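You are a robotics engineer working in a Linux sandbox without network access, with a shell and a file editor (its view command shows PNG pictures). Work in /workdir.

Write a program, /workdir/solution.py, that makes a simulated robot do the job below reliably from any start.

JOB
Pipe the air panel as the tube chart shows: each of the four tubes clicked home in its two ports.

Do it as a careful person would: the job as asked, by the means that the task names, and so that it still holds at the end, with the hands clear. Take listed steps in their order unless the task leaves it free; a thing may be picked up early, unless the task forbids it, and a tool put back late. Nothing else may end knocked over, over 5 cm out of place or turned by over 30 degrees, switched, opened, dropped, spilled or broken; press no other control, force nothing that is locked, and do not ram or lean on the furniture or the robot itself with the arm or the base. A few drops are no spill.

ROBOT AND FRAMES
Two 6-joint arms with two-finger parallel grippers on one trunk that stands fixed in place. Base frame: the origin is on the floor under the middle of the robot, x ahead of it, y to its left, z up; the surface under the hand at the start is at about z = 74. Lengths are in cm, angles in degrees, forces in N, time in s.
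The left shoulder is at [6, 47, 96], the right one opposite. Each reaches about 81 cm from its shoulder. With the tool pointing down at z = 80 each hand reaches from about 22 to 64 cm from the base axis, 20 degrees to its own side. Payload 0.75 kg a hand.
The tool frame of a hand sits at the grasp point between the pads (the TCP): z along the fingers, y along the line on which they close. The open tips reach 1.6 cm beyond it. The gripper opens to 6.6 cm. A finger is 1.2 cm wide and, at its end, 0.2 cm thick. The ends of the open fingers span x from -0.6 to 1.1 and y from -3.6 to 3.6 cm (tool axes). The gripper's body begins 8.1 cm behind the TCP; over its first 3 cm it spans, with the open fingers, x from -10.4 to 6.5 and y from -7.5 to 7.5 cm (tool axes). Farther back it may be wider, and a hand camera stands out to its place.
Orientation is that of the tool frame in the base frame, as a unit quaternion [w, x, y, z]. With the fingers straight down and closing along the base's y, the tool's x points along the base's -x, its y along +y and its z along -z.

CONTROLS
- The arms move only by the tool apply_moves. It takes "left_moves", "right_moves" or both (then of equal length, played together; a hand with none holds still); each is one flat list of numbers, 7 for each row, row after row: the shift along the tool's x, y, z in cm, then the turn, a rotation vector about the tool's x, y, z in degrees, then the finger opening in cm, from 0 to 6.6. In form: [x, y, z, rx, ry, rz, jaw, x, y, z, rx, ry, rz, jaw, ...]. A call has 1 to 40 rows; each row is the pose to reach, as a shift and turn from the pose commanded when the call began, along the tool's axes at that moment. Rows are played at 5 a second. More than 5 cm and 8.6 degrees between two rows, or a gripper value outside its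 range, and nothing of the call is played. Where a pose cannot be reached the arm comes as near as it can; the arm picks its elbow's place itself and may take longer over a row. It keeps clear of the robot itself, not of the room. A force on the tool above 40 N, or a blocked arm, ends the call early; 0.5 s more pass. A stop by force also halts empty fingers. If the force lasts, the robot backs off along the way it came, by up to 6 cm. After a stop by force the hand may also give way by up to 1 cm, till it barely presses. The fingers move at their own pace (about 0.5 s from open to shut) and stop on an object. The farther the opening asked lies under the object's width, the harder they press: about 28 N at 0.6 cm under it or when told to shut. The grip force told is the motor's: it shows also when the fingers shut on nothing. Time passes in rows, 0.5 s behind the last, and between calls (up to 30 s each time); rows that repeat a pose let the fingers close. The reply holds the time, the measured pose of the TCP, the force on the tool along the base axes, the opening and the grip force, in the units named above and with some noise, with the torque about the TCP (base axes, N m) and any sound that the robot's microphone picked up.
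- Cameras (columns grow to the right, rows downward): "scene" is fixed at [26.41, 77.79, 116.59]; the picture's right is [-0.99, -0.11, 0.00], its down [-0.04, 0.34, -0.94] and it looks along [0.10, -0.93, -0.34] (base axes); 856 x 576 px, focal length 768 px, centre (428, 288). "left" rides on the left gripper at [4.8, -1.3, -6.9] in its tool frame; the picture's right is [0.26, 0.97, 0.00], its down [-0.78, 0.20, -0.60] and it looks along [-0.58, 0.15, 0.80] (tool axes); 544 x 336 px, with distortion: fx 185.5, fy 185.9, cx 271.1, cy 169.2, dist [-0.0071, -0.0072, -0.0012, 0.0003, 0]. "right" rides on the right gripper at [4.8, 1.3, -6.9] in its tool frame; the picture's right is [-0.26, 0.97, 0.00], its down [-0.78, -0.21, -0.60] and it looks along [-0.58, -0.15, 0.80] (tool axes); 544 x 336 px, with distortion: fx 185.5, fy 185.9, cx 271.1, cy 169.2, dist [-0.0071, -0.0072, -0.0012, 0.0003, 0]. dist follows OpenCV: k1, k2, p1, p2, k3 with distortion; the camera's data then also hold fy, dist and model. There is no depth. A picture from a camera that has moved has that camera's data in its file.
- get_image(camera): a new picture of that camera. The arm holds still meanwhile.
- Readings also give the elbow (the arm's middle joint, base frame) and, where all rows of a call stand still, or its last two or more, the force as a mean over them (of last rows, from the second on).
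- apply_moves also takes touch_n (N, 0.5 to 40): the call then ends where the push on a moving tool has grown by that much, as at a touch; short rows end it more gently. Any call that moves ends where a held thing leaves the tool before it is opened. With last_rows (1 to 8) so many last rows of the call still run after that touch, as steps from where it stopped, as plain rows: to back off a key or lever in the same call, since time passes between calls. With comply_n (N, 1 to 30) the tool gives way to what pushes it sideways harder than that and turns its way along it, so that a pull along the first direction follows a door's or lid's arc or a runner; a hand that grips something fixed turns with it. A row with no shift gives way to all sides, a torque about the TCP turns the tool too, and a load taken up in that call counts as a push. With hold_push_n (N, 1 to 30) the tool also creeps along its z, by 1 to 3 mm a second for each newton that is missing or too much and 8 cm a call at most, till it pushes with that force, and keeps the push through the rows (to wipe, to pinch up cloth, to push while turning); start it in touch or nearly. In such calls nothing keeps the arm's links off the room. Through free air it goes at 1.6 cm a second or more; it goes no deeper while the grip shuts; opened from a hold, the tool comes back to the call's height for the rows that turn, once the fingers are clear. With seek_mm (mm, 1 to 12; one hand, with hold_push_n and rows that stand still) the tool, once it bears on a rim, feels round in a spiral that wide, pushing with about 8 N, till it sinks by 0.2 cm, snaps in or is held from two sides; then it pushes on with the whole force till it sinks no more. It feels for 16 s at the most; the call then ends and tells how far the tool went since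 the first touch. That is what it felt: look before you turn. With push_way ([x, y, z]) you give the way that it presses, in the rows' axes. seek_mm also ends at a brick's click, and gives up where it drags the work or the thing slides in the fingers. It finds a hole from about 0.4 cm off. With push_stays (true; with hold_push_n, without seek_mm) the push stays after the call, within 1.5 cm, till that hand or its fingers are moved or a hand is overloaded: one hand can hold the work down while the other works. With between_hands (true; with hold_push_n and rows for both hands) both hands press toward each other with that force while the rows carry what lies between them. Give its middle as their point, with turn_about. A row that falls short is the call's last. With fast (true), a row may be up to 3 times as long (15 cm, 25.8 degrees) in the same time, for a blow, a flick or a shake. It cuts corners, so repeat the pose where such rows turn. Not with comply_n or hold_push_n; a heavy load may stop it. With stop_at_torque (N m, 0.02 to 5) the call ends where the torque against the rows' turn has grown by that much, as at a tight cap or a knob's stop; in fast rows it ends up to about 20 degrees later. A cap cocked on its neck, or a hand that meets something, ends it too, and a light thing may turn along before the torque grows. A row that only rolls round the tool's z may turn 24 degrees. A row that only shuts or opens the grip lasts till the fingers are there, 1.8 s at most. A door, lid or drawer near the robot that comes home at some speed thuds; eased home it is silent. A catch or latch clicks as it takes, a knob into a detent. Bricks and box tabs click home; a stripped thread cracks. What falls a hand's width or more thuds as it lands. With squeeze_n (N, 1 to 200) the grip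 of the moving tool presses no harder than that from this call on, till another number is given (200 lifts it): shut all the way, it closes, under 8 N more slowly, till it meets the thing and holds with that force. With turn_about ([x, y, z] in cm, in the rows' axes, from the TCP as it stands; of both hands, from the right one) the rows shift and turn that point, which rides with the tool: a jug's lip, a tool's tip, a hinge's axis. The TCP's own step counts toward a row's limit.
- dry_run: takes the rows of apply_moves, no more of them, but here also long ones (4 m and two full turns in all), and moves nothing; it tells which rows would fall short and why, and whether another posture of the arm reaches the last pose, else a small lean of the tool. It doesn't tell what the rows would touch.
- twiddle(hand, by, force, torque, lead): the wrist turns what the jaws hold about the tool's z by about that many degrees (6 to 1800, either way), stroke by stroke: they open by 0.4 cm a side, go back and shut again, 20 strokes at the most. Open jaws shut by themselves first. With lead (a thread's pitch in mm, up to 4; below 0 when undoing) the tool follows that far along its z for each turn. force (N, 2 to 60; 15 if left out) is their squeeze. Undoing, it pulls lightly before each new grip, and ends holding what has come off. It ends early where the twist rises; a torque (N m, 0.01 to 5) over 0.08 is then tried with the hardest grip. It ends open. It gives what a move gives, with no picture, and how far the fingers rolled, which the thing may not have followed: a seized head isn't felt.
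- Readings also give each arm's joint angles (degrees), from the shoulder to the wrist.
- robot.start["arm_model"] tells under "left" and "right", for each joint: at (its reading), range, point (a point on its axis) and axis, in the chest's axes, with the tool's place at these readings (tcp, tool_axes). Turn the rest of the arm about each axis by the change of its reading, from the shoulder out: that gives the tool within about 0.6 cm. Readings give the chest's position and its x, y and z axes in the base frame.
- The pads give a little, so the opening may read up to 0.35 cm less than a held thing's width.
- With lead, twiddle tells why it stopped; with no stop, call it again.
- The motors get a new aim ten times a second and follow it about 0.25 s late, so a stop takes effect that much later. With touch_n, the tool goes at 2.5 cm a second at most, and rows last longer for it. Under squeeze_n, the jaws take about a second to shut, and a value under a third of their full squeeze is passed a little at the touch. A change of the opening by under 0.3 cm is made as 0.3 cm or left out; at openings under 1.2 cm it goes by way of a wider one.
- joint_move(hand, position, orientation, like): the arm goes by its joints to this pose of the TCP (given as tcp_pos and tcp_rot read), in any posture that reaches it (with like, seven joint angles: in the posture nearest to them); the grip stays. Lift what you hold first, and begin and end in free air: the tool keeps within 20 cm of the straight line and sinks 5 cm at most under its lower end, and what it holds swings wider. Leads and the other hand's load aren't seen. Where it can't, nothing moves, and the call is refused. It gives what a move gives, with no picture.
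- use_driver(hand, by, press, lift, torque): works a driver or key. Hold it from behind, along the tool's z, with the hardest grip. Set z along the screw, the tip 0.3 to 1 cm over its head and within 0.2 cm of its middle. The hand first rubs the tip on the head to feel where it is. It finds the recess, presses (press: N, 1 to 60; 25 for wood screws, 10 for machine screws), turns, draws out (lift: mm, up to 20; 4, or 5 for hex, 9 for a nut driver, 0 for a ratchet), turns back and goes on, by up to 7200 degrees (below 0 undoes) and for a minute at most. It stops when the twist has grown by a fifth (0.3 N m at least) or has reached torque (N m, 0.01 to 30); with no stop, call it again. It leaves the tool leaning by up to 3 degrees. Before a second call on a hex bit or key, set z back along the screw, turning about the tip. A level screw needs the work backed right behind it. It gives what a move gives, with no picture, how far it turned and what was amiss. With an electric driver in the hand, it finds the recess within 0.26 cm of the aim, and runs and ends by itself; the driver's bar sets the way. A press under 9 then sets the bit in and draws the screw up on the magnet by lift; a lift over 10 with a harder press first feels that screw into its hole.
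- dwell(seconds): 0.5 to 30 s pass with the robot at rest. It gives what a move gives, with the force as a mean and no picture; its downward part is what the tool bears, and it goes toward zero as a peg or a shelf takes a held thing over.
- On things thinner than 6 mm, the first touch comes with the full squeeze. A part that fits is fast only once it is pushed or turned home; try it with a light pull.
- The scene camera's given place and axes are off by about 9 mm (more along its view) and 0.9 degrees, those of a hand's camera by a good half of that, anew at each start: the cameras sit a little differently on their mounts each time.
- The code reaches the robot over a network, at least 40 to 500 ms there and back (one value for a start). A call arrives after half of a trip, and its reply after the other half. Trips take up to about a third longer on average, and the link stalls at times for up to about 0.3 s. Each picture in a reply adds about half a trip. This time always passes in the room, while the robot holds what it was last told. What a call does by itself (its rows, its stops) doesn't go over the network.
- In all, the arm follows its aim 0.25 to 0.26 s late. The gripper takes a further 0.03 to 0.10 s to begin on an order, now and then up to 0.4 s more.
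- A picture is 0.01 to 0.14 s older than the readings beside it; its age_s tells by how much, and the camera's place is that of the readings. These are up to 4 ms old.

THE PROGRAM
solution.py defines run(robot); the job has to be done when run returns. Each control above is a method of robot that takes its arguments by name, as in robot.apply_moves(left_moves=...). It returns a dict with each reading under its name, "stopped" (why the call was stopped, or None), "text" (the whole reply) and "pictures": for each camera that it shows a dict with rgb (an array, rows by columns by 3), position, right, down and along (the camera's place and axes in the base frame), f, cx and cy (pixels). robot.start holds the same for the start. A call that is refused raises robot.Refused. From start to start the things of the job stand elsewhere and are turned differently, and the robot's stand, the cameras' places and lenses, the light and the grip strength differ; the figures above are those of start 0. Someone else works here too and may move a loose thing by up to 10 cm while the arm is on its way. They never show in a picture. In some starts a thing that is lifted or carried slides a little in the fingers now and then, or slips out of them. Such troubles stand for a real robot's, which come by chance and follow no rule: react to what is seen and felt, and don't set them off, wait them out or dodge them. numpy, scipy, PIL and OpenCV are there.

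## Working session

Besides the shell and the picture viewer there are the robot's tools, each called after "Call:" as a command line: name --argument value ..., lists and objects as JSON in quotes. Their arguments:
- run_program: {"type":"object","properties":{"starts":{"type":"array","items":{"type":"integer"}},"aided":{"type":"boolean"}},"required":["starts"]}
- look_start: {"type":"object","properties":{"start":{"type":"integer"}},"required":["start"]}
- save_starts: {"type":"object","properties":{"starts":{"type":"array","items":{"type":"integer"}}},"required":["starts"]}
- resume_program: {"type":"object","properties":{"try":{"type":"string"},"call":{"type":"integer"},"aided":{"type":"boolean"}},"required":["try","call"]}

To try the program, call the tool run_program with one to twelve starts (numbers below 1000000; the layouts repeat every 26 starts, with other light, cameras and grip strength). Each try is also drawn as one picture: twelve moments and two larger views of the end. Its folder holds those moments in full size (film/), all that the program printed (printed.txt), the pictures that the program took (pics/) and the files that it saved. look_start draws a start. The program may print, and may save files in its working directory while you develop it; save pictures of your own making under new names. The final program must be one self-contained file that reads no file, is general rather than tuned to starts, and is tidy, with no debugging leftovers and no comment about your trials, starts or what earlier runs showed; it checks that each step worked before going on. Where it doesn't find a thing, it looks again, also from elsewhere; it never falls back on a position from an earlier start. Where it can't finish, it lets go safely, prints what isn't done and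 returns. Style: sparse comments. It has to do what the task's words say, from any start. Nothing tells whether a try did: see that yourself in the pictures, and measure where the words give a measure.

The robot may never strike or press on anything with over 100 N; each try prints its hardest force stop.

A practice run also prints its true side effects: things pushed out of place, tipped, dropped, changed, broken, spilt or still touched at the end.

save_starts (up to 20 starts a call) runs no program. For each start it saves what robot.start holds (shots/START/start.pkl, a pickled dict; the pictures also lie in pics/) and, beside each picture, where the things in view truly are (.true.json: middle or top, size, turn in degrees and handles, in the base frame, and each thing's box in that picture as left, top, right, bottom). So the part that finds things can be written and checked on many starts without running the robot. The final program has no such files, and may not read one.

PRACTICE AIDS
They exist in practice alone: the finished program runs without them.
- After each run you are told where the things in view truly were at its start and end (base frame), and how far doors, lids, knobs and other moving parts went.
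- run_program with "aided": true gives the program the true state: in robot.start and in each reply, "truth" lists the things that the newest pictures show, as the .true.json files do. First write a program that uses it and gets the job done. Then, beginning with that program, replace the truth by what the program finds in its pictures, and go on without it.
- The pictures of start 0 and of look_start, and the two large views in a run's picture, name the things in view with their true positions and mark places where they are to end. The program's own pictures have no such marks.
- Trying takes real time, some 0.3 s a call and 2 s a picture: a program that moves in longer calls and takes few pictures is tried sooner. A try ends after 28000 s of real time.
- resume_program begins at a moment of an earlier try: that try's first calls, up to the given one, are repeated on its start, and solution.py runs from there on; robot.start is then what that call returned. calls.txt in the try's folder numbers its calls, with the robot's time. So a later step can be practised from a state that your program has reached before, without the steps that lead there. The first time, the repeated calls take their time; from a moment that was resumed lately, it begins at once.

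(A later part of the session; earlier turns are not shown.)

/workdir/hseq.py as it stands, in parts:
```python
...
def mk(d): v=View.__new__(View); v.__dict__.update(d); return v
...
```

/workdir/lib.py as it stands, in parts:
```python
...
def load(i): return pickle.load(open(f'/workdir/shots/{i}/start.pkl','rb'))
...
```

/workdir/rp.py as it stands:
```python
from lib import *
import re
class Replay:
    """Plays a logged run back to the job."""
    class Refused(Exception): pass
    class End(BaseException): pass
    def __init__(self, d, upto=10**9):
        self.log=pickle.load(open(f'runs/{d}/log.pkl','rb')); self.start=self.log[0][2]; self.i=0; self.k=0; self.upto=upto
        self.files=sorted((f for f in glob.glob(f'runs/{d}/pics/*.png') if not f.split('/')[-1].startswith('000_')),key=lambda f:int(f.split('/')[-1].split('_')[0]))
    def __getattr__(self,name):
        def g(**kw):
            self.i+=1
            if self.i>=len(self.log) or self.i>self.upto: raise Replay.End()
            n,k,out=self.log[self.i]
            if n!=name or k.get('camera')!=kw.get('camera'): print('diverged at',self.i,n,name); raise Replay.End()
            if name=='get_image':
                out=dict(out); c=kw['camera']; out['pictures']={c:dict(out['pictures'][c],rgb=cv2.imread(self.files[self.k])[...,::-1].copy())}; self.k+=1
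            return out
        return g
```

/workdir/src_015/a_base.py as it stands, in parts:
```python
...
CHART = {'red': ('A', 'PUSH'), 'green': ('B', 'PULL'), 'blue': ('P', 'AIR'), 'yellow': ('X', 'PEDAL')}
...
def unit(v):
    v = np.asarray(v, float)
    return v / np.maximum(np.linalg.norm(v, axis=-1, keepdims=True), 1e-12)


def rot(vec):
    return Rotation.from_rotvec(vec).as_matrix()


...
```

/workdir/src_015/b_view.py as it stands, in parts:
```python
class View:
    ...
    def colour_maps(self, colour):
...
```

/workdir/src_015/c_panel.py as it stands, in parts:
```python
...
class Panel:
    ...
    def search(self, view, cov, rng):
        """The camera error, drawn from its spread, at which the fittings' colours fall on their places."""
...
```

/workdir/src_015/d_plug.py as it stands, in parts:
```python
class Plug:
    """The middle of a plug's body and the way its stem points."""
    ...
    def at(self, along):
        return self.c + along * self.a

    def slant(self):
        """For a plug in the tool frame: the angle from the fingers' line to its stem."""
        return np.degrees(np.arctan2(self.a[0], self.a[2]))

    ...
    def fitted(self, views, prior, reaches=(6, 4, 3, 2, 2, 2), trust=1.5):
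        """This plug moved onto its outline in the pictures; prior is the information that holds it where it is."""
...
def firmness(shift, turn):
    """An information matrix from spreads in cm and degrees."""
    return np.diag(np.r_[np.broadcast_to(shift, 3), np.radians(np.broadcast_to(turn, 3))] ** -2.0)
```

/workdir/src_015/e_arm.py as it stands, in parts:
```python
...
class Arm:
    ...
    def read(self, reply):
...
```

```bash
cd /workdir && grep -E '^ *(19[5-9]|20[0-9]) p' runs/016_start19/notes.txt | cut -c1-170; echo; grep -E '^ *(8[5-9]|9[0-7]) p' runs/016_start10/notes.txt | cut -c1-170; echo; grep -E '^ *(41[89]|4[23][0-9]|44[0-9]|45[0-4]|46[6-9]|47[0-3]) p' runs/016_start5/notes.txt | cut -c1-170
```

```text
195 p51 360s     in [0.05 0.01 -0.78] [-4.80 6.10 9.40] 0
196 p51 363s     in [0.04 0.03 -0.81] [0.80 -2.00 10.00] 1
197 p52 363s   look left 190 [-0.01 -0.01 -0.02]
198 p53 363s   held [0.41 -0.00 1.12] 53.78 [65, 27] free [0.42 0.01 1.13] 56.10 0.65 1.35
198 p53 363s       est-truth rad/tan/z [0.05 0.09 -0.01] tilt 2.76 2
198 p53 363s   in [-0.04 0.03 -0.83] 2.76
202 p54 370s   look left 188 [0.03 0.02 -0.00]
202 p54 370s   stands [-0.11 -0.14 0.64] [0.08 0.07 -0.99] 0.82
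202 p54 370s   heel [0.07 -0.13 0.53]
203 p54 372s   heel [0.07 -0.06 0.19]
206 p54 380s   press 10 [-0.17 0.10 0.53] [1.00 -0.30 4.30] 0.56
207 p54 381s     ['stopped in row 5 (left hand): the held thing left the tool; the commanded pose is now the measured one']
207 p54 381s !!!! trouble stopped in row 5 (left hand): the held thing left the tool; the commanded pose is now the measured one
209 p54 384s   path [0.60 0.63 0.69 0.69 0.72 0.75] 20

 85 p21 159s     in [-0.05 -0.13 -0.73] [-2.30 -1.00 5.60] 0
 86 p21 161s     in [-0.05 -0.14 -0.74] [4.00 3.40 5.40] 1
 87 p22 161s   look right 182 [-0.01 -0.02 0.02]
 88 p23 161s   held [0.26 -0.03 1.31] 48.89 [64, 27] free [0.25 -0.03 1.33] 49.80 0.65 1.34
 88 p23 161s       est-truth rad/tan/z [0.06 -0.00 -0.00] tilt 1.10 2
 88 p23 161s   in [-0.01 -0.06 -0.72] 1.10
 92 p24 169s   look right 172 [0.00 0.03 0.00]
 92 p24 169s   stands [-0.02 -0.09 0.72] [0.01 0.04 -1.00] 0.78
 92 p24 169s   heel [0.07 0.11 0.06]
 95 p24 176s   press 10 [-0.25 -0.02 0.55] [4.00 1.80 5.00] 0.55
 96 p24 179s     ['stopped in row 7 (right hand): the held thing left the tool; the commanded pose is now the measured one']
 96 p24 179s !!!! trouble stopped in row 7 (right hand): the held thing left the tool; the commanded pose is now the measured one

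418 p109 749s   look left 0 [0.00 0.00 0.00]
418 p109 749s   held [0.27 0.02 0.84] 68.43 [41] free [-0.08 0.02 1.23] 33.86 0.67 1.35
418 p109 749s       est-truth rad/tan/z [0.17 -0.06 0.91] tilt 90.61 49
418 p109 749s insert X 25 2.27
418 p109 749s   path [7.41 7.43 7.50 7.52 7.75 7.76] 35
421 p110 758s   look left 70 [-0.14 -0.21 -0.30]
422 p111 758s   held [0.31 0.00 0.76] 68.66 [26, 9] free [0.32 -0.00 0.78] 67.61 0.26 1.35
422 p111 758s       est-truth rad/tan/z [-0.90 0.01 -0.38] tilt 1.61 41
422 p111 758s   tip [-0.33 -0.07 2.40] tilt 1.61 along -0.09 bite 0.99
424 p112 761s   look left 127 [0.05 0.08 0.17]
425 p113 761s   held [0.36 -0.00 0.73] 68.16 [26, 9] free [0.37 -0.01 0.71] 69.54 0.24 1.35
425 p113 761s       est-truth rad/tan/z [-0.93 -0.03 -0.38] tilt 0.57 41
425 p113 761s   tip [0.18 0.20 1.00] tilt 0.57 along -0.06 bite 1.04
425 p113 761s   spot 0.00 0.00
426 p113 764s     at [0.13 0.04 0.49]
427 p113 766s     at [0.03 0.02 0.28]
428 p113 769s    peck [-0.07 -0.04 -0.28] [-1.30 1.10 1.40]
429 p113 771s     in [-0.21 0.17 -1.01] [-1.70 2.00 0.20] 0
430 p114 771s   look left 161 [-0.05 -0.05 0.01]
431 p115 771s   held [0.38 -0.01 0.70] 67.28 [30, 10] free [0.31 -0.01 0.77] 68.78 0.29 1.35
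431 p115 771s       est-truth rad/tan/z [-0.94 0.05 -0.28] tilt 0.56 40
431 p115 771s   in [-0.27 0.10 -1.00] 0.56
435 p116 778s   look left 55 [-0.01 -0.06 -0.12]
435 p116 778s   stands [0.00 0.00 0.00] [-0.00 -0.00 -1.00] 0.00
435 p116 778s !!!! trouble the plug does not stand in the port
437 p116 781s   path [0.93 0.93 1.02 1.02 1.28 1.49] 31
440 p116 790s   path [0.33 0.33] 11
444 p118 793s   look left 23 [0.00 0.00 0.00]
445 p119 793s   look right 100 [0.01 0.00 0.02]
445 p119 793s   seat A [1.00] [1.00] [0.03 -0.01 0.08] [44, 0, 0]
445 p119 793s   seat PUSH [0.98 0.17] [0.98 0.17] [0.01 -0.03 0.07] [41, 1, 0]
445 p119 793s   seat B [1.00] [1.00] [0.00 0.00 0.16] [24, 0, 0]
445 p119 793s   seat PULL [1.00 1.00] [1.00 1.00] [-0.02 -0.04 0.12] [29, 0, 22]
445 p119 793s   seat P [1.00 0.07] [1.00 0.51] [-0.02 0.00 -0.19] [41, 2, 0]
445 p119 793s   seat AIR [1.00 0.82] [1.00 0.82] [-0.04 -0.00 0.01] [41, 1, 0]
445 p119 793s   seat PEDAL [1.00 0.55 1.00] [1.00 0.55 1.00] [-0.02 -0.06 0.11] [41, 2, 31]
445 p119 793s found yellow ([41.85 9.68 74.76] [-0.27 0.96 -0.00] 0.57)
445 p119 793s prio {'yellow': 0} {'yellow': 3} {}
446 p119 793s   path [0.33 0.33] 11
448 p119 798s   path [0.30 0.30] 10
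452 p121 801s   look left 112 [0.01 0.15 -0.00]
453 p122 801s   look right 49 [-0.15 -0.01 -0.04]
453 p122 801s   seat A [0.98 0.47] [0.98 0.90] [0.04 -0.04 0.03] [43, 16, 0, 0, 0]
453 p122 801s   seat PUSH [1.00 0.34 1.00 0.17] [1.00 0.65 1.00 0.17] [-0.01 0.02 0.09] [43, 9, 21, 1, 0]
453 p122 801s   seat B [1.00 1.00 1.00] [1.00 1.00 1.00] [-0.01 0.05 0.23] [24, 14, 21, 0, 0]
453 p122 801s   seat PULL [1.00 0.88 1.00 1.00] [1.00 0.88 1.00 1.00] [-0.02 -0.03 0.03] [29, 4, 19, 0, 18]
453 p122 801s   seat P [1.00 1.00 0.07] [1.00 1.00 0.51] [0.00 -0.03 -0.13] [39, 25, 0, 3, 0]
453 p122 801s   seat AIR [1.00 1.00 0.82] [1.00 1.00 0.82] [-0.03 0.00 -0.02] [42, 24, 0, 1, 0]
453 p122 801s   seat PEDAL [0.99 1.00 0.55 1.00] [0.99 1.00 0.55 1.00] [-0.01 -0.08 0.11] [45, 24, 0, 2, 32]
453 p122 801s found yellow ([40.93 12.43 76.42] [-0.31 0.73 -0.61] 0.72)
453 p122 801s prio {'yellow': 0} {'yellow': 3} {}
454 p122 801s ==== pipe left yellow [40.93 12.43 76.42] 52 [0.67 -0.29 -0.69] X 3.64
454 p122 801s   path [0.30] 10
466 p125 823s   grip 1.25
468 p126 826s   look left 107 [-0.02 -0.06 0.00]
468 p126 826s   held [1.05 0.02 0.54] 8.92 [78] free [1.04 0.02 0.55] 9.35 0.78 1.25
468 p126 826s       est-truth rad/tan/z [0.04 -0.01 -0.10] tilt 3.89 4
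468 p126 826s insert X 30 9.01
468 p126 826s   path [12.11 12.13 12.19 12.25 12.31 12.35] 21
471 p127 832s   look left 135 [0.04 0.04 0.09]
472 p128 832s !!!! trouble the plug left the fingers
```

```bash
cd /workdir && grep -E '^ *(28[3-9]|29[0-9]|3[0-5][0-9]) p' runs/016_start14/notes.txt | cut -c1-150; grep -E '^ *(22[89]|23[0-9]) p' runs/016_start3/notes.txt | cut -c1-250
```

```text
283 p73 571s   look right 34 [0.00 -0.01 0.03]
283 p73 571s   held [0.17 -0.01 1.04] 72.93 [64] free [0.17 -0.01 1.04] 72.90 0.79 1.35
283 p73 571s       est-truth rad/tan/z [-0.05 0.01 0.15] tilt 63.70 51
283 p73 571s insert PULL 60 3.30
283 p73 571s   path [1.44 1.97 5.36 5.38 14.24 17.32] 48
287 p74 583s   look right 71 [-0.33 0.13 -0.28]
288 p75 583s   held [0.19 -0.01 1.04] 73.19 [53, 0] free [0.17 -0.00 1.05] 74.56 0.63 1.35
288 p75 583s       est-truth rad/tan/z [-0.26 0.06 0.01] tilt 1.03 12
288 p75 583s   tip [-0.53 0.16 2.39] tilt 1.03 along -0.08 bite 0.67
290 p76 587s   look right 105 [0.02 -0.04 -0.04]
291 p77 587s   held [0.19 -0.02 1.04] 73.08 [49, 0] free [0.23 -0.01 0.99] 70.74 0.58 1.35
291 p77 587s       est-truth rad/tan/z [-0.23 -0.02 0.04] tilt 0.50 12
291 p77 587s   tip [0.21 -0.05 1.42] tilt 0.50 along -0.08 bite 0.67
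291 p77 587s   spot 0.00 0.00
292 p77 591s     at [-0.14 0.25 0.36]
293 p77 593s     at [-0.04 0.02 0.35]
294 p77 596s    peck [0.07 -0.03 -0.02] [-2.40 0.00 5.60]
295 p77 599s     in [0.06 -0.02 -0.02] [-0.80 0.40 8.30] 0
296 p77 602s     in [-0.00 -0.10 -0.02] [3.00 1.60 0.50] 1
297 p77 605s     in [0.09 -0.04 -0.05] [-4.80 -3.10 9.00] 2
299 p78 608s   look right 129 [-0.01 -0.01 0.02]
300 p79 608s   held [0.19 -0.02 1.02] 72.73 [55, 0] free [0.19 -0.02 1.02] 72.73 0.68 1.35
300 p79 608s       est-truth rad/tan/z [-0.34 0.03 0.01] tilt 0.74 12
300 p79 608s   tip [0.08 -0.09 0.69] tilt 0.74 along -0.08 bite 0.69
300 p79 608s   spot 0.00 0.00
301 p79 612s     at [0.03 0.01 0.28]
302 p79 614s    peck [0.06 0.07 0.00] [-1.90 -0.40 4.80]
303 p79 617s     in [0.07 0.06 0.01] [0.20 -0.20 7.20] 0
304 p79 620s     in [-0.01 -0.00 -0.04] [3.70 1.30 1.90] 1
305 p79 623s     in [0.15 0.07 -0.02] [-6.60 -2.90 9.40] 2
307 p80 626s   look right 124 [-0.01 0.00 -0.00]
308 p81 626s   held [0.18 0.00 1.02] 73.14 [59, 0] free [0.16 -0.01 1.04] 76.26 0.65 1.35
308 p81 626s       est-truth rad/tan/z [-0.32 0.03 -0.01] tilt 0.43 12
308 p81 626s   tip [0.29 0.02 0.67] tilt 0.43 along -0.09 bite 0.69
308 p81 626s   spot -0.10 0.00
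309 p81 630s     at [-0.07 0.05 0.44]
310 p81 632s     at [0.01 -0.02 0.19]
311 p81 635s    peck [0.02 0.04 -0.02] [-3.30 -0.90 4.30]
312 p81 638s     in [0.03 0.05 -0.01] [-0.10 -0.50 6.30] 0
313 p81 641s     in [-0.03 0.00 -0.02] [2.40 0.60 1.40] 1
314 p81 644s     in [0.07 0.04 -0.03] [-5.30 -2.60 8.40] 2
316 p82 646s   look right 129 [0.02 -0.00 0.02]
317 p83 646s   held [0.22 -0.01 0.98] 72.01 [55, 0] free [0.22 -0.01 0.98] 72.03 0.67 1.35
317 p83 646s       est-truth rad/tan/z [-0.34 0.04 -0.02] tilt 1.26 12
317 p83 646s   tip [0.19 -0.07 0.86] tilt 1.26 along -0.08 bite 0.75
317 p83 646s   spot -0.20 0.00
318 p83 650s     at [-0.01 -0.04 0.31]
319 p83 653s    peck [0.10 -0.01 -0.00] [-3.30 -2.50 5.60]
320 p83 656s     in [0.10 -0.02 -0.00] [-1.40 -0.30 9.50] 0
321 p83 659s     in [-0.08 -0.11 -0.04] [2.80 1.00 1.20] 1
322 p83 662s     in [0.14 0.01 -0.00] [-4.10 -2.60 8.00] 2
324 p84 665s   look right 122 [0.00 0.00 -0.03]
325 p85 665s   held [0.22 0.00 0.98] 72.03 [57, 0] free [0.18 -0.01 1.03] 73.76 0.67 1.35
325 p85 665s       est-truth rad/tan/z [-0.32 0.07 -0.01] tilt 1.22 12
325 p85 665s   tip [0.18 -0.03 0.87] tilt 1.22 along -0.08 bite 0.74
325 p85 665s   spot 0.15 0.05
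326 p85 669s     at [-0.05 0.02 0.28]
327 p85 671s    peck [0.02 0.09 -0.11] [-2.30 0.70 3.70]
328 p85 674s     in [-0.50 0.37 -0.90] [-0.30 2.90 2.00] 0
329 p86 674s   look right 67 [-0.05 0.02 -0.03]
330 p87 674s   held [0.21 -0.01 1.00] 72.17 [51, 0] free [0.21 -0.00 1.00] 72.17 0.62 1.35
330 p87 674s       est-truth rad/tan/z [-0.31 0.10 -0.01] tilt 0.73 11
330 p87 674s   in [-0.48 0.54 -0.93] 0.73
332 p88 678s   look right 133 [0.02 -0.02 0.03]
333 p89 678s   held [0.20 0.00 1.00] 72.13 [55, 0] free [0.20 0.00 1.01] 72.33 0.64 1.35
333 p89 678s       est-truth rad/tan/z [-0.27 0.04 -0.04] tilt 0.72 12
333 p89 678s   tip [-0.48 0.56 0.74] tilt 0.72 along -0.08 bite 0.72
333 p89 678s   spot 0.15 0.05
334 p89 682s     at [-0.02 0.00 0.40]
335 p89 685s    peck [-0.03 -0.01 -0.05] [-4.20 -1.80 5.60]
336 p89 688s     in [-0.03 -0.01 -0.04] [0.10 0.20 7.30] 0
337 p89 691s     in [-0.14 -0.10 -0.04] [3.30 2.60 2.30] 1
338 p89 694s     in [-0.03 -0.05 -0.05] [-4.40 -2.80 8.50] 2
339 p89 697s     in [-0.03 -0.04 -0.04] [0.90 -0.50 9.30] 3
340 p89 700s     in [-0.01 -0.04 -0.05] [-4.30 -1.20 9.80] 4
341 p89 702s     in [0.01 -0.04 -0.09] [-0.50 0.00 9.50] 5
343 p90 705s   look right 124 [0.02 0.00 0.01]
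344 p91 705s   held [0.13 -0.00 1.03] 74.77 [55, 0] free [0.13 -0.00 1.03] 74.73 0.68 1.35
344 p91 705s       est-truth rad/tan/z [-0.28 0.09 0.05] tilt 2.04 12
344 p91 705s   tip [-0.09 0.02 0.53] tilt 2.04 along -0.13 bite 0.67
344 p91 705s   spot -0.20 0.05
345 p91 709s     at [-0.01 -0.03 0.25]
346 p91 712s    peck [0.02 0.07 -0.03] [-4.10 -1.90 5.60]
347 p91 714s     in [0.03 0.06 -0.02] [-1.50 -0.60 8.70] 0
348 p91 718s     in [-0.02 0.03 -0.01] [2.80 1.00 1.40] 1
349 p91 720s     in [0.15 0.06 -0.02] [-5.60 -2.40 8.30] 2
351 p92 723s   look right 124 [0.02 0.00 0.01]
352 p93 723s   held [0.13 -0.00 1.03] 74.78 [51, 0] free [0.12 0.00 1.02] 75.38 0.63 1.35
352 p93 723s       est-truth rad/tan/z [-0.31 0.04 0.04] tilt 1.71 12
352 p93 723s   tip [0.06 -0.03 0.82] tilt 1.71 along -0.13 bite 0.67
352 p93 723s   spot -0.25 0.05
353 p93 727s     at [-0.04 -0.03 0.32]
354 p93 730s    peck [0.15 -0.04 -0.01] [-3.30 -1.80 6.10]
355 p93 732s     in [0.14 -0.03 0.00] [-0.20 -0.10 8.30] 0
356 p93 736s     in [0.07 -0.09 0.01] [3.10 1.00 0.60] 1
357 p93 739s     in [0.22 -0.02 -0.00] [-5.80 -3.20 7.90] 2
358 p93 741s !!!! trouble the stem did not go in
358 p93 741s lay 4.97 [40.52 -34.53 76.32] [-0.38 -0.93 -0.00]
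358 p93 741s   path [0.78 0.81 0.93 1.02 1.14 1.35] 26
228 p61 488s ==== pipe left yellow [24.88 14.19 74.76] 52 [0.00 0.00 -1.00] PEDAL 37.42
228 p61 488s   path [0.36] 12
230 p61 500s   path [1.08 1.14] 36
233 p62 508s   look left 97 [0.08 0.00 0.06]
233 p62 508s   plug [24.85 14.41 74.43] [0.07 1.00 0.00] 0.93 off [-2.37 -0.55 3.38] [0.54 -0.11 -5.11]
234 p62 512s     ["left hand out of reach, approached as far as the arm can: row 8 (row 8: the arm would meet the robot's body; short by 0.5 cm and 1.0 degrees)"]
234 p62 512s !!!! trouble out of reach
236 p62 515s   path [0.93 1.02 1.05 1.11 2.18 2.24] 31
```

```bash
cd /workdir && cat > st.py <<'E'
import glob,re,sys,numpy as np
pre=[];post=[]
for d in sorted(sum((glob.glob(f'runs/{r}_start*') for r in sys.argv[1:]),[])):
    try: N=open(d+'/notes.txt').read().split('\n')
    except Exception: continue
    sn=False
    for n in N:
        if '====' in n: sn=False
        if 'heard: snap' in n: sn=True
        m=re.search(r'stands \[(.*?)\] \[(.*?)\] (\S+)',n)
        if m: (post if sn else pre).append((float(m[1].split()[2]),float(m[3]),d[5:],n[:12]))
for name,v in(('pre',pre),('post',post)):
    z=np.array([a[0] for a in v]); print(name,len(z),np.percentile(z,[0,2,10,50,90,98,100]).round(2),'cover',np.percentile([a[1] for a in v],[0,2,10,50]).round(2))
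print(sorted(pre)[:10]); print(sorted(post)[-4:])
E
python3 st.py 015 016; cat hseq.py h9.py collect.py; grep -h 'heard' runs/01[3-6]*/notes.txt | grep -o "heard: [a-z ,]*" | sort | uniq -c
```

```text
pre 131 [0.   0.1  0.53 0.64 0.76 0.81 0.9 ] cover [0.   0.5  0.6  0.76]
post 122 [-0.21 -0.13 -0.1   0.05  0.12  0.19  0.26] cover [0.38 0.46 0.55 0.67]
[(0.0, 0.0, '015_start14', '214 p58 429s'), (0.0, 0.0, '016_start5', '435 p116 778'), (0.06, 0.78, '016_start3', '511 p135 111'), (0.13, 0.68, '016_start3', '468 p125 101'), (0.13, 0.69, '016_start3', '456 p124 985'), (0.13, 0.69, '016_start3', '524 p136 114'), (0.14, 0.77, '016_start3', '485 p130 105'), (0.47, 0.76, '015_start14', '487 p126 958'), (0.49, 0.67, '015_start1', '250 p66 510s'), (0.49, 0.72, '016_start19', ' 97 p26 178s')]
[(0.19, 0.58, '015_start1', ' 54 p13 113s'), (0.19, 0.63, '016_start3', '643 p172 138'), (0.2, 0.67, '016_start8', '124 p32 237s'), (0.26, 0.66, '015_start8', ' 47 p11  98s')]
from hand import *
def truth_of(r,log,arm,pan,mid,T):
    tube=[t for t in log[r['call']][2]['truth'] if t['name']==r['colour']+' air tube']
    if not tube or T is None or np.linalg.norm(mid-arm.p)>4: return None
    ends=np.array(tube[0]['corners']); c=np.array(T['centre']); e=ends[np.argmin(np.linalg.norm(ends-c,axis=1))]
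    rough=pan.R@unit(c-e)
    th=np.radians(np.arange(10,130,.25)); A=np.c_[np.sin(th),0*th,np.cos(th)]; W=A@arm.R.T
    tilt=angle(W,-UP); k=np.argmin((np.maximum(np.abs(tilt-T['tilt'])-.3,0)/.7)**2+(angle(W,rough)/2.5)**2)
    m=arm.R.T@(mid-arm.p); return m-.7*A[k],A[k]
def crop_view(v,colour,centre,half):
    px=np.round(v.project(centre)).astype(int); x0,y0=np.maximum(px-half,0); sl=np.s_[y0:y0+2*half,x0:x0+2*half]
    w=copy.copy(v); w.cache={c:tuple(m[sl].copy() for m in v.colour_maps(c)) for c in CHART}
    for k in('rgb','light','power','hidden'): setattr(w,k,getattr(v,k)[sl].copy())
    w.c=v.c-[x0,y0]; w.size=np.array(w.light.shape[::-1]); return w.__dict__
def build(runs):
    S={}
    for d in runs:
        log=pickle.load(open(f'runs/{d}/log.pkl','rb'))
        for r in pickle.load(open(f'runs/{d}/hand.pkl','rb')):
            if r['opening']<1: continue
            arm,pan,views,mid,T=situation(r); t=truth_of(r,log,arm,pan,mid,T)
            V=[crop_view(arm.on_held(v),r['colour'],np.array([0.2,0,1.1]),h) for v,h in zip(views,(75,45))]
            S.setdefault((d,r['grip']),[]).append(dict(call=r['call'],colour=r['colour'],R=arm.R,p=arm.p,V=V,truth=t,held=r['held'],fit=r.get('fit'),opening=r['opening']))
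    return S
def mk(d): v=View.__new__(View); v.__dict__.update(d); return v
if __name__=='__main__':
    S=build(sys.argv[2:]); pickle.dump(S,open(sys.argv[1],'wb')); print(len(S),sum(map(len,S.values())))
from hseq import *
S=pickle.load(open('hseq15.pkl','rb')); ims=[]
for a in sys.argv[1:]:
    s,g,i=a.split(':'); r=S['015_start'+s,int(g)][int(i)]; t=Plug(r['colour'],*r['truth']); V=[mk(d) for d in r['V']]
    f=t.fitted(V[:1],firmness([.5,.05,.5],[2,10,2]),(9,6,4,3,2,2))
    for v,half,k in zip(V,(40,20),(4,8)):
        im=crop(v,t.at(.3),half,k,[(v.outline(f.body(),3)[0],(255,0,255)),(v.outline(t.body(),3)[0],(255,255,0))])
        cv2.putText(im,'%s %.0f %.0f c%.2f'%(a,t.slant(),f.slant(),f.cover),(3,14),0,.5,(255,255,255),1); ims.append(im)
grid(ims,4)
# replays a run with its own solution.py and stores every in-hand situation
import sys,types,pickle,numpy as np
from rp import Replay
d=sys.argv[1]; m=types.ModuleType('m'); exec(open(f'runs/{d}/solution.py').read(),m.__dict__)
rb=Replay(d); robot=m.Log(rb); out=[]; orig=m.Job.check_hold; opick=m.Job.pick; grip=[0]
def pack(v): return dict(p=v.p,R=v.R,f=v.f,c=v.c,k=v.k)
def pick(self,*a):
    grip[0]+=1; return opick(self,*a)
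def check_hold(self,arm,views,*a,**k):
    held=arm.held
    T=[t for t in robot.items[-1][2].get('truth') or [] if t['name']==held.colour+' tube plug']
    rec=dict(call=rb.i,files=rb.files[rb.k-len(views):rb.k],views=[pack(v) for v in views],p=arm.p,R=arm.R,opening=arm.opening,side=arm.side,colour=held.colour,
        held=(held.c,held.a),truth=T,origin=self.panel.origin.copy(),PR=self.panel.R,filled=dict(self.panel.filled),grip=grip[0])
    out.append(rec); orig(self,arm,views,*a,**k); rec['fit']=(arm.held.c,arm.held.a)
m.Job.check_hold=check_hold; m.Job.pick=pick
try: m.Job(robot).work()
except Replay.End: pass
pickle.dump(out,open(f'runs/{d}/hand.pkl','wb')); print(d,len(out),rb.i,len(rb.log))
      3 heard: pop
    133 heard: snap
      1 heard: thud
```

```bash
cd /workdir && cp -r src src_016 && cat hand.py h8.py && ls runs/016_start5 && (for s in 5 14 3 19 10 2 8 7 21 0; do echo 016_start$s; done | OMP_NUM_THREADS=1 xargs -P2 -n1 python3 collect.py 2>&1 | tail -30)
```

```text
from lib import *
import sys
def getview(f,d):
    v=View(dict(position=d['p'],right=d['R'][:,0],down=d['R'][:,1],along=d['R'][:,2],f=d['f'][0],fy=d['f'][1],cx=d['c'][0],cy=d['c'][1],dist=d['k'],rgb=cv2.imread(f)[...,::-1].copy())); return v
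def situation(r):
    arm=Arm.__new__(Arm); arm.p,arm.R,arm.opening=r['p'],r['R'],r['opening']; arm.sign=1 if r['side']=='right' else -1
    pan=Panel(r['origin'],0); pan.R=r['PR']; pan.filled=r['filled']; o=pan.origin
    O=np.array([47.3+5*round((o[0]-47.3)/5),5*round((o[1]+.2)/5)-.2,0])
    T=min(r['truth'],key=lambda t:np.linalg.norm(pan.world(t['centre']-O)-arm.p)) if r['truth'] else None
    mid=pan.world(T['centre']-O) if T else None
    return arm,pan,[getview(f,d) for f,d in zip(r['files'],r['views'])],mid,T
def crop(v,centre,half,k,marks=(),flip=False):
    c=np.round(v.project(centre)).astype(int); x0,y0=c-half
    M=np.array([[k,0,-k*x0+(k-1)/2],[0,k,-k*y0+(k-1)/2]],float)
    im=cv2.warpAffine((255*np.clip(v.rgb/255,0,1)**.7).astype(np.uint8)[...,::-1].copy(),M,(int(2*half*k),)*2,flags=cv2.INTER_CUBIC)
    for X,col in marks:
        for q in np.reshape(v.project(X),(-1,2)): cv2.circle(im,tuple(np.round(M@np.r_[q,1]).astype(int).tolist()),1,col,-1)
    return im[::-1,::-1].copy() if flip else im
if __name__=='__main__':
    ims=[]
    for a in sys.argv[1:]:
        d,call=a.split(':'); R=pickle.load(open(f'runs/{d}/hand.pkl','rb')); r=min(R,key=lambda r:abs(r['call']-int(call)))
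        arm,pan,views,mid,T=situation(r); c,ax=r['fit']; fit=Plug('red',arm.at(c),arm.R@ax)
        tr=Plug('red',mid+0.7*UP,-UP)
        for v,half,k in zip(views,(50,30),(3,5)):
            im=crop(v,fit.at(.5),half,k,[(v.outline(fit.body(),3)[0],(255,0,255)),(v.outline(tr.body(),3)[0],(0,255,255))],half==50)
            cv2.putText(im,'%s t%s'%(a[4:],T['tilt']),(3,14),0,.5,(255,255,255),1); ims.append(im)
    grid(ims,4)
from h7 import *
def make2(sp,ss,trust=(.15,1.5),first=(.25,5),ratio=.65):
    def step(held,V,i,r):
        p,s=first if i<2 else (sp,ss)
        wide,reaches=firmness([.5,.05,.5],[2,10,2]),(9,6,4,3,2,2)
        free=held.fitted(V[:1],wide,reaches)
        if free.cover<.55:
            slid=[Plug(held.colour,held.at(al),rot([0,t,0])@held.a).fitted(V[:1],wide,reaches) for al in(-1,0,1) for t in(-.45,0,.45)]
            free=max([free]+slid,key=lambda f:f.cover+.15*(f is free))
        sight=unit(free.c-V[0].p); shift=free.c-held.c
        starts=[held,Plug(held.colour,held.c+shift-(shift@sight)*sight,held.a),free]
        fits=[st.fitted(V,firmness([p,.05,p],[1.5,s,1.5]),(4,3,2,2,2),trust[:len(V)]) for st in starts]
        def score(f):
            d=f.c-held.c
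            return f.agreed[0]+1.5*sum(f.agreed[1:])-ratio*min((d@sight/p)**2+((f.slant()-held.slant())/s)**2,25)
        return max(fits,key=score)
    return step
if __name__=='__main__':
  for sp,ss,ra in((.08,2.5,1),(.1,3.5,1),(.1,3.5,.5),(.06,4,1)):
    evaluate(str((sp,ss,ra)),make2(sp,ss,ratio=ra),7,False)
  evaluate('',make2(.1,3.5,ratio=1),7,True)
calls.txt
film
film.png
log.pkl
notes.txt
pics
printed.txt
solution.py
not clicked: []
016_start14 43 541 542
not clicked: []
016_start5 40 536 537
not clicked: []
016_start19 34 505 506
diverged at 495 dry_run apply_moves
016_start3 26 495 788
not clicked: []
016_start10 32 448 449
not clicked: []
016_start2 36 492 493
not clicked: []
016_start8 36 526 527
not clicked: []
016_start7 36 485 486
not clicked: []
016_start21 35 451 452
not clicked: []
016_start0 34 438 439
```

```bash
cd /workdir && cat h7.py && df -h /workdir | tail -1 && free -m && python3 - <<'E'
import re
s=open('hseq.py').read()
s=s.replace("w.cache={c:tuple(m[sl].copy() for m in v.colour_maps(c)) for c in CHART}","w.cache={c:tuple(m[sl].copy() if c==colour or i else None for i,m in enumerate(v.colour_maps(c))) for c in CHART}")
s=s.replace("for k in('rgb','light','power','hidden'): setattr(w,k,getattr(v,k)[sl].copy())","for k in('light','power','hidden'): setattr(w,k,getattr(v,k)[sl].copy())\n    w.rgb=np.clip(v.rgb[sl],0,255).astype(np.uint8)")
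open('hseq.py','w').write(s)
E
time python3 hseq.py hseq16.pkl $(for s in 5 14 3 19 10 2 8 7 21 0; do echo 016_start$s; done); ls -la hseq16.pkl
```

```text
from hseq import *
S=pickle.load(open('hseq15.pkl','rb'))
def errs(r,f):
    t=Plug('',*r['truth']); R=r['R']; h=unit(R[:,2]*[1,1,0]); e=R@(f.at(TIP)-t.at(TIP)); m=R@(f.at(.7)-t.at(.7))
    return [e@h,e@np.cross(UP,h),e[2],m@h,f.slant()-t.slant()]
def report(name,E):
    E=np.array(E); print('%-26s n=%d'%(name,len(E)),' '.join('%s %.2f±%.2f(%.2f)'%(k,np.median(E[:,i]),1.48*np.median(np.abs(E[:,i]-np.median(E[:,i]))),np.percentile(np.abs(E[:,i]),93)) for i,k in enumerate(['tipR','tipT','tipZ','midR','slant'])))
def evaluate(name,step,first=5,show=False):
    E={'good':[],'blocked':[]}
    for key,seq in S.items():
        held=Plug(seq[0]['colour'],*seq[0]['held']); line=''
        for i,r in enumerate(seq[:first+1]):
            V=[mk(d) for d in r['V']]
            held=step(held,V,i,r)
            if i>=2 and r['truth']:
                blocked=angle(r['R'][:,2]*[1,1,0],(r['R']@V[1].p)*[1,1,0])>110
                e=errs(r,held); E['blocked' if blocked else 'good'].append(e); line+=' %5.2f/%5.2f/%3.0f(%s)'%(e[0],e[1],e[4],held.agreed[-1] if held.agreed else '')
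        if show and line: print(key[0][-2:],key[1],seq[0]['colour'][:3],'B' if blocked else ' ',line)
    for k,v in E.items(): report(name+' '+k,v)
def logged(held,V,i,r): return Plug(held.colour,*r['fit']) if r['fit'] else held
def make(sp,ss,trust,first=(0.25,5),own=(0.15,0.15)):
    def step(held,V,i,r):
        p,s=first if i<2 else (sp,ss)
        fit=held.fitted(V[:1],firmness([.5,.05,.5],[2,10,2]),(9,6,4,3,2,2))
        sight=unit(fit.c-V[0].p); shift=fit.c-held.c
        start=Plug(held.colour,held.c+shift-(shift@sight)*sight,held.a)
        if abs(fit.slant()-held.slant())>9 or abs(shift@sight)>.5: start=fit
        return start.fitted(V,firmness([p,.05,p],[1.5,s,1.5]),(4,3,2,2,2),trust[:len(V)])
    return step
if __name__=='__main__':
    evaluate('logged',logged)
    for sp,ss,tr in ((.1,2.5,(.15,1.5)),(.05,1.5,(.15,1.5)),(.05,1.5,(.05,.5)),(.05,2.5,(.05,1.5)),(.03,2.5,(.15,.5))):
        evaluate(str((sp,ss,tr)),make(sp,ss,tr))
/dev/vda        252G  4.4G   77G   6% /
               total        used        free      shared  buff/cache   available
Mem:            3984         360        3029          13         832        3624
Swap:              0           0           0
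90 351
-rw-r--r-- 1 agent agent 348503891 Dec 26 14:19 hseq16.pkl
real	1m48.396s
user	1m46.216s
sys	0m1.479s
```

```bash
cd /workdir && cat > h10.py <<'E'
from hseq import *
S=pickle.load(open(sys.argv[1],'rb'))
def step(held,V,steady,cap=25):
    wide,reaches=firmness([.5,.05,.5],[2,10,2]),(9,6,4,3,2,2)
    free=held.fitted(V[:1],wide,reaches); c0=free.cover
    if free.cover<.55:
        slid=[Plug(held.colour,held.at(al),rot([0,t,0])@held.a).fitted(V[:1],wide,reaches) for al in(-1,0,1) for t in(-.45,0,.45)]
        free=max([free]+slid,key=lambda f:f.cover+.15*(f is free))
    shift,turn=(0.1,3.5) if steady else (0.25,5)
    sight=unit(free.c-V[0].p)
    starts=(held,Plug(held.colour,free.c-(free.c-held.c)@sight*sight,held.a),free)
    fits=[s.fitted(V,firmness([shift,.05,shift],[1.5,turn,1.5]),(4,3,2,2,2),(.15,1.5)[:len(V)]) for s in starts]
    pen=[((f.c-held.c)@sight/shift)**2+((f.slant()-held.slant())/turn)**2 for f in fits]
    k=int(np.argmax([f.agreed[0]+1.5*sum(f.agreed[1:])-min(p,cap) for f,p in zip(fits,pen)]))
    return fits[k],fits,pen,free,k
cov=[]
for key,seq in S.items():
    held=Plug(seq[0]['colour'],*seq[0]['held'])
    for i,r in enumerate(seq[:5]):
        V=[mk(d) for d in r['V']]; h0=held
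        held,fits,pen,free,k=step(held,V,i>1)
        cov.append(free.cover)
        if r['truth']:
            t=Plug('',*r['truth']); es=[f.slant()-t.slant() for f in fits]
            if abs(es[k])>6 or free.cover<.45 or abs(free.slant()-h0.slant())>12:
                print(key[0][4:],key[1],i,r['call'],r['colour'][:3],'true %.0f prior %.0f free %.0f cov %.2f k%d'%(t.slant(),h0.slant(),free.slant(),free.cover,k),' '.join('(%.0f %s p%.0f)'%(f.slant(),f.agreed,p) for f,p in zip(fits,pen)))
print(np.percentile(cov,[1,2,5,10,50]))
E
(OMP_NUM_THREADS=1 python3 h10.py hseq16.pkl > /tmp/a16.txt &  OMP_NUM_THREADS=1 python3 h10.py hseq15.pkl > /tmp/a15.txt; wait); cat /tmp/a16.txt /tmp/a15.txt
```

```text
start5 9 0 418 yel true 27 prior 68 free 34 cov 0.67 k0 (68 [41] p0) (69 [36] p0) (33 [60] p52)
start5 9 1 422 yel true 28 prior 68 free 68 cov 0.26 k0 (69 [26, 9] p0) (69 [25, 9] p0) (68 [24, 9] p0)
start5 9 2 425 yel true 27 prior 69 free 70 cov 0.24 k1 (68 [24, 9] p0) (68 [26, 9] p0) (70 [24, 9] p1)
start5 9 3 431 yel true 28 prior 68 free 69 cov 0.29 k1 (67 [28, 9] p0) (67 [30, 10] p0) (69 [28, 8] p0)
start5 10 0 468 yel true 10 prior 52 free 9 cov 0.78 k2 (52 [16] p0) (52 [25] p0) (9 [78] p85)
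start14 6 0 283 gre true 61 prior 68 free 73 cov 0.79 k2 (68 [61] p0) (68 [62] p0) (73 [64] p1)
start14 6 1 288 gre true 61 prior 73 free 75 cov 0.63 k0 (73 [53, 0] p0) (73 [53, 0] p0) (75 [51, 0] p0)
start14 6 2 291 gre true 62 prior 73 free 71 cov 0.58 k1 (73 [47, 0] p0) (73 [49, 0] p0) (71 [48, 0] p1)
start14 6 3 300 gre true 61 prior 73 free 73 cov 0.68 k2 (73 [54, 0] p0) (73 [54, 0] p0) (73 [55, 0] p0)
start14 6 4 308 gre true 61 prior 73 free 76 cov 0.65 k1 (73 [56, 0] p0) (73 [59, 0] p0) (76 [52, 0] p1)
start2 8 3 367 yel true 76 prior 72 free 73 cov 0.40 k1 (72 [39, 10] p0) (72 [40, 10] p0) (72 [38, 10] p0)
start7 3 3 114 red true 58 prior 56 free 55 cov 0.45 k0 (56 [46, 23] p0) (56 [45, 23] p0) (56 [44, 23] p0)
start7 5 0 218 gre true 60 prior 52 free 54 cov 0.69 k2 (52 [68] p0) (52 [68] p0) (54 [69] p0)
start0 1 1 19 red true 53 prior 52 free 53 cov 0.44 k0 (53 [36, 27] p0) (53 [36, 26] p0) (53 [37, 26] p0)
start0 5 0 221 yel true 52 prior 51 free 46 cov 0.88 k2 (51 [70] p0) (50 [71] p0) (45 [75] p2)
start0 6 2 278 yel true 75 prior 75 free 71 cov 0.41 k1 (76 [30, 20] p0) (76 [31, 20] p0) (69 [29, 20] p5)
start0 6 3 289 yel true 76 prior 76 free 104 cov 0.60 k0 (76 [38, 20] p0) (77 [30, 20] p0) (104 [48, 0] p82)
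[0.41 0.46 0.51 0.55 0.7 ]
start14 1 0 15 red true 65 prior 52 free 58 cov 0.75 k2 (53 [61] p0) (53 [68] p0) (58 [72] p2)
start14 7 0 417 blu true 68 prior 78 free 77 cov 0.73 k2 (77 [67] p0) (77 [69] p0) (77 [71] p0)
start14 11 0 598 blu true 64 prior 68 free 71 cov 0.74 k2 (68 [59] p0) (68 [59] p0) (71 [62] p1)
start6 6 0 359 yel true 55 prior 76 free 71 cov 0.66 k2 (75 [54] p0) (74 [51] p0) (71 [65] p1)
start8 3 1 143 blu true 71 prior 75 free 73 cov 0.43 k2 (75 [36, 0] p0) (75 [37, 0] p0) (73 [38, 0] p0)
start8 3 2 146 blu true 71 prior 73 free 72 cov 0.42 k0 (73 [38, 0] p0) (73 [38, 0] p0) (72 [37, 0] p0)
start8 3 3 160 blu true 72 prior 73 free 72 cov 0.26 k2 (73 [21, 0] p0) (73 [21, 0] p0) (71 [23, 0] p1)
[0.43 0.45 0.48 0.53 0.68]
```

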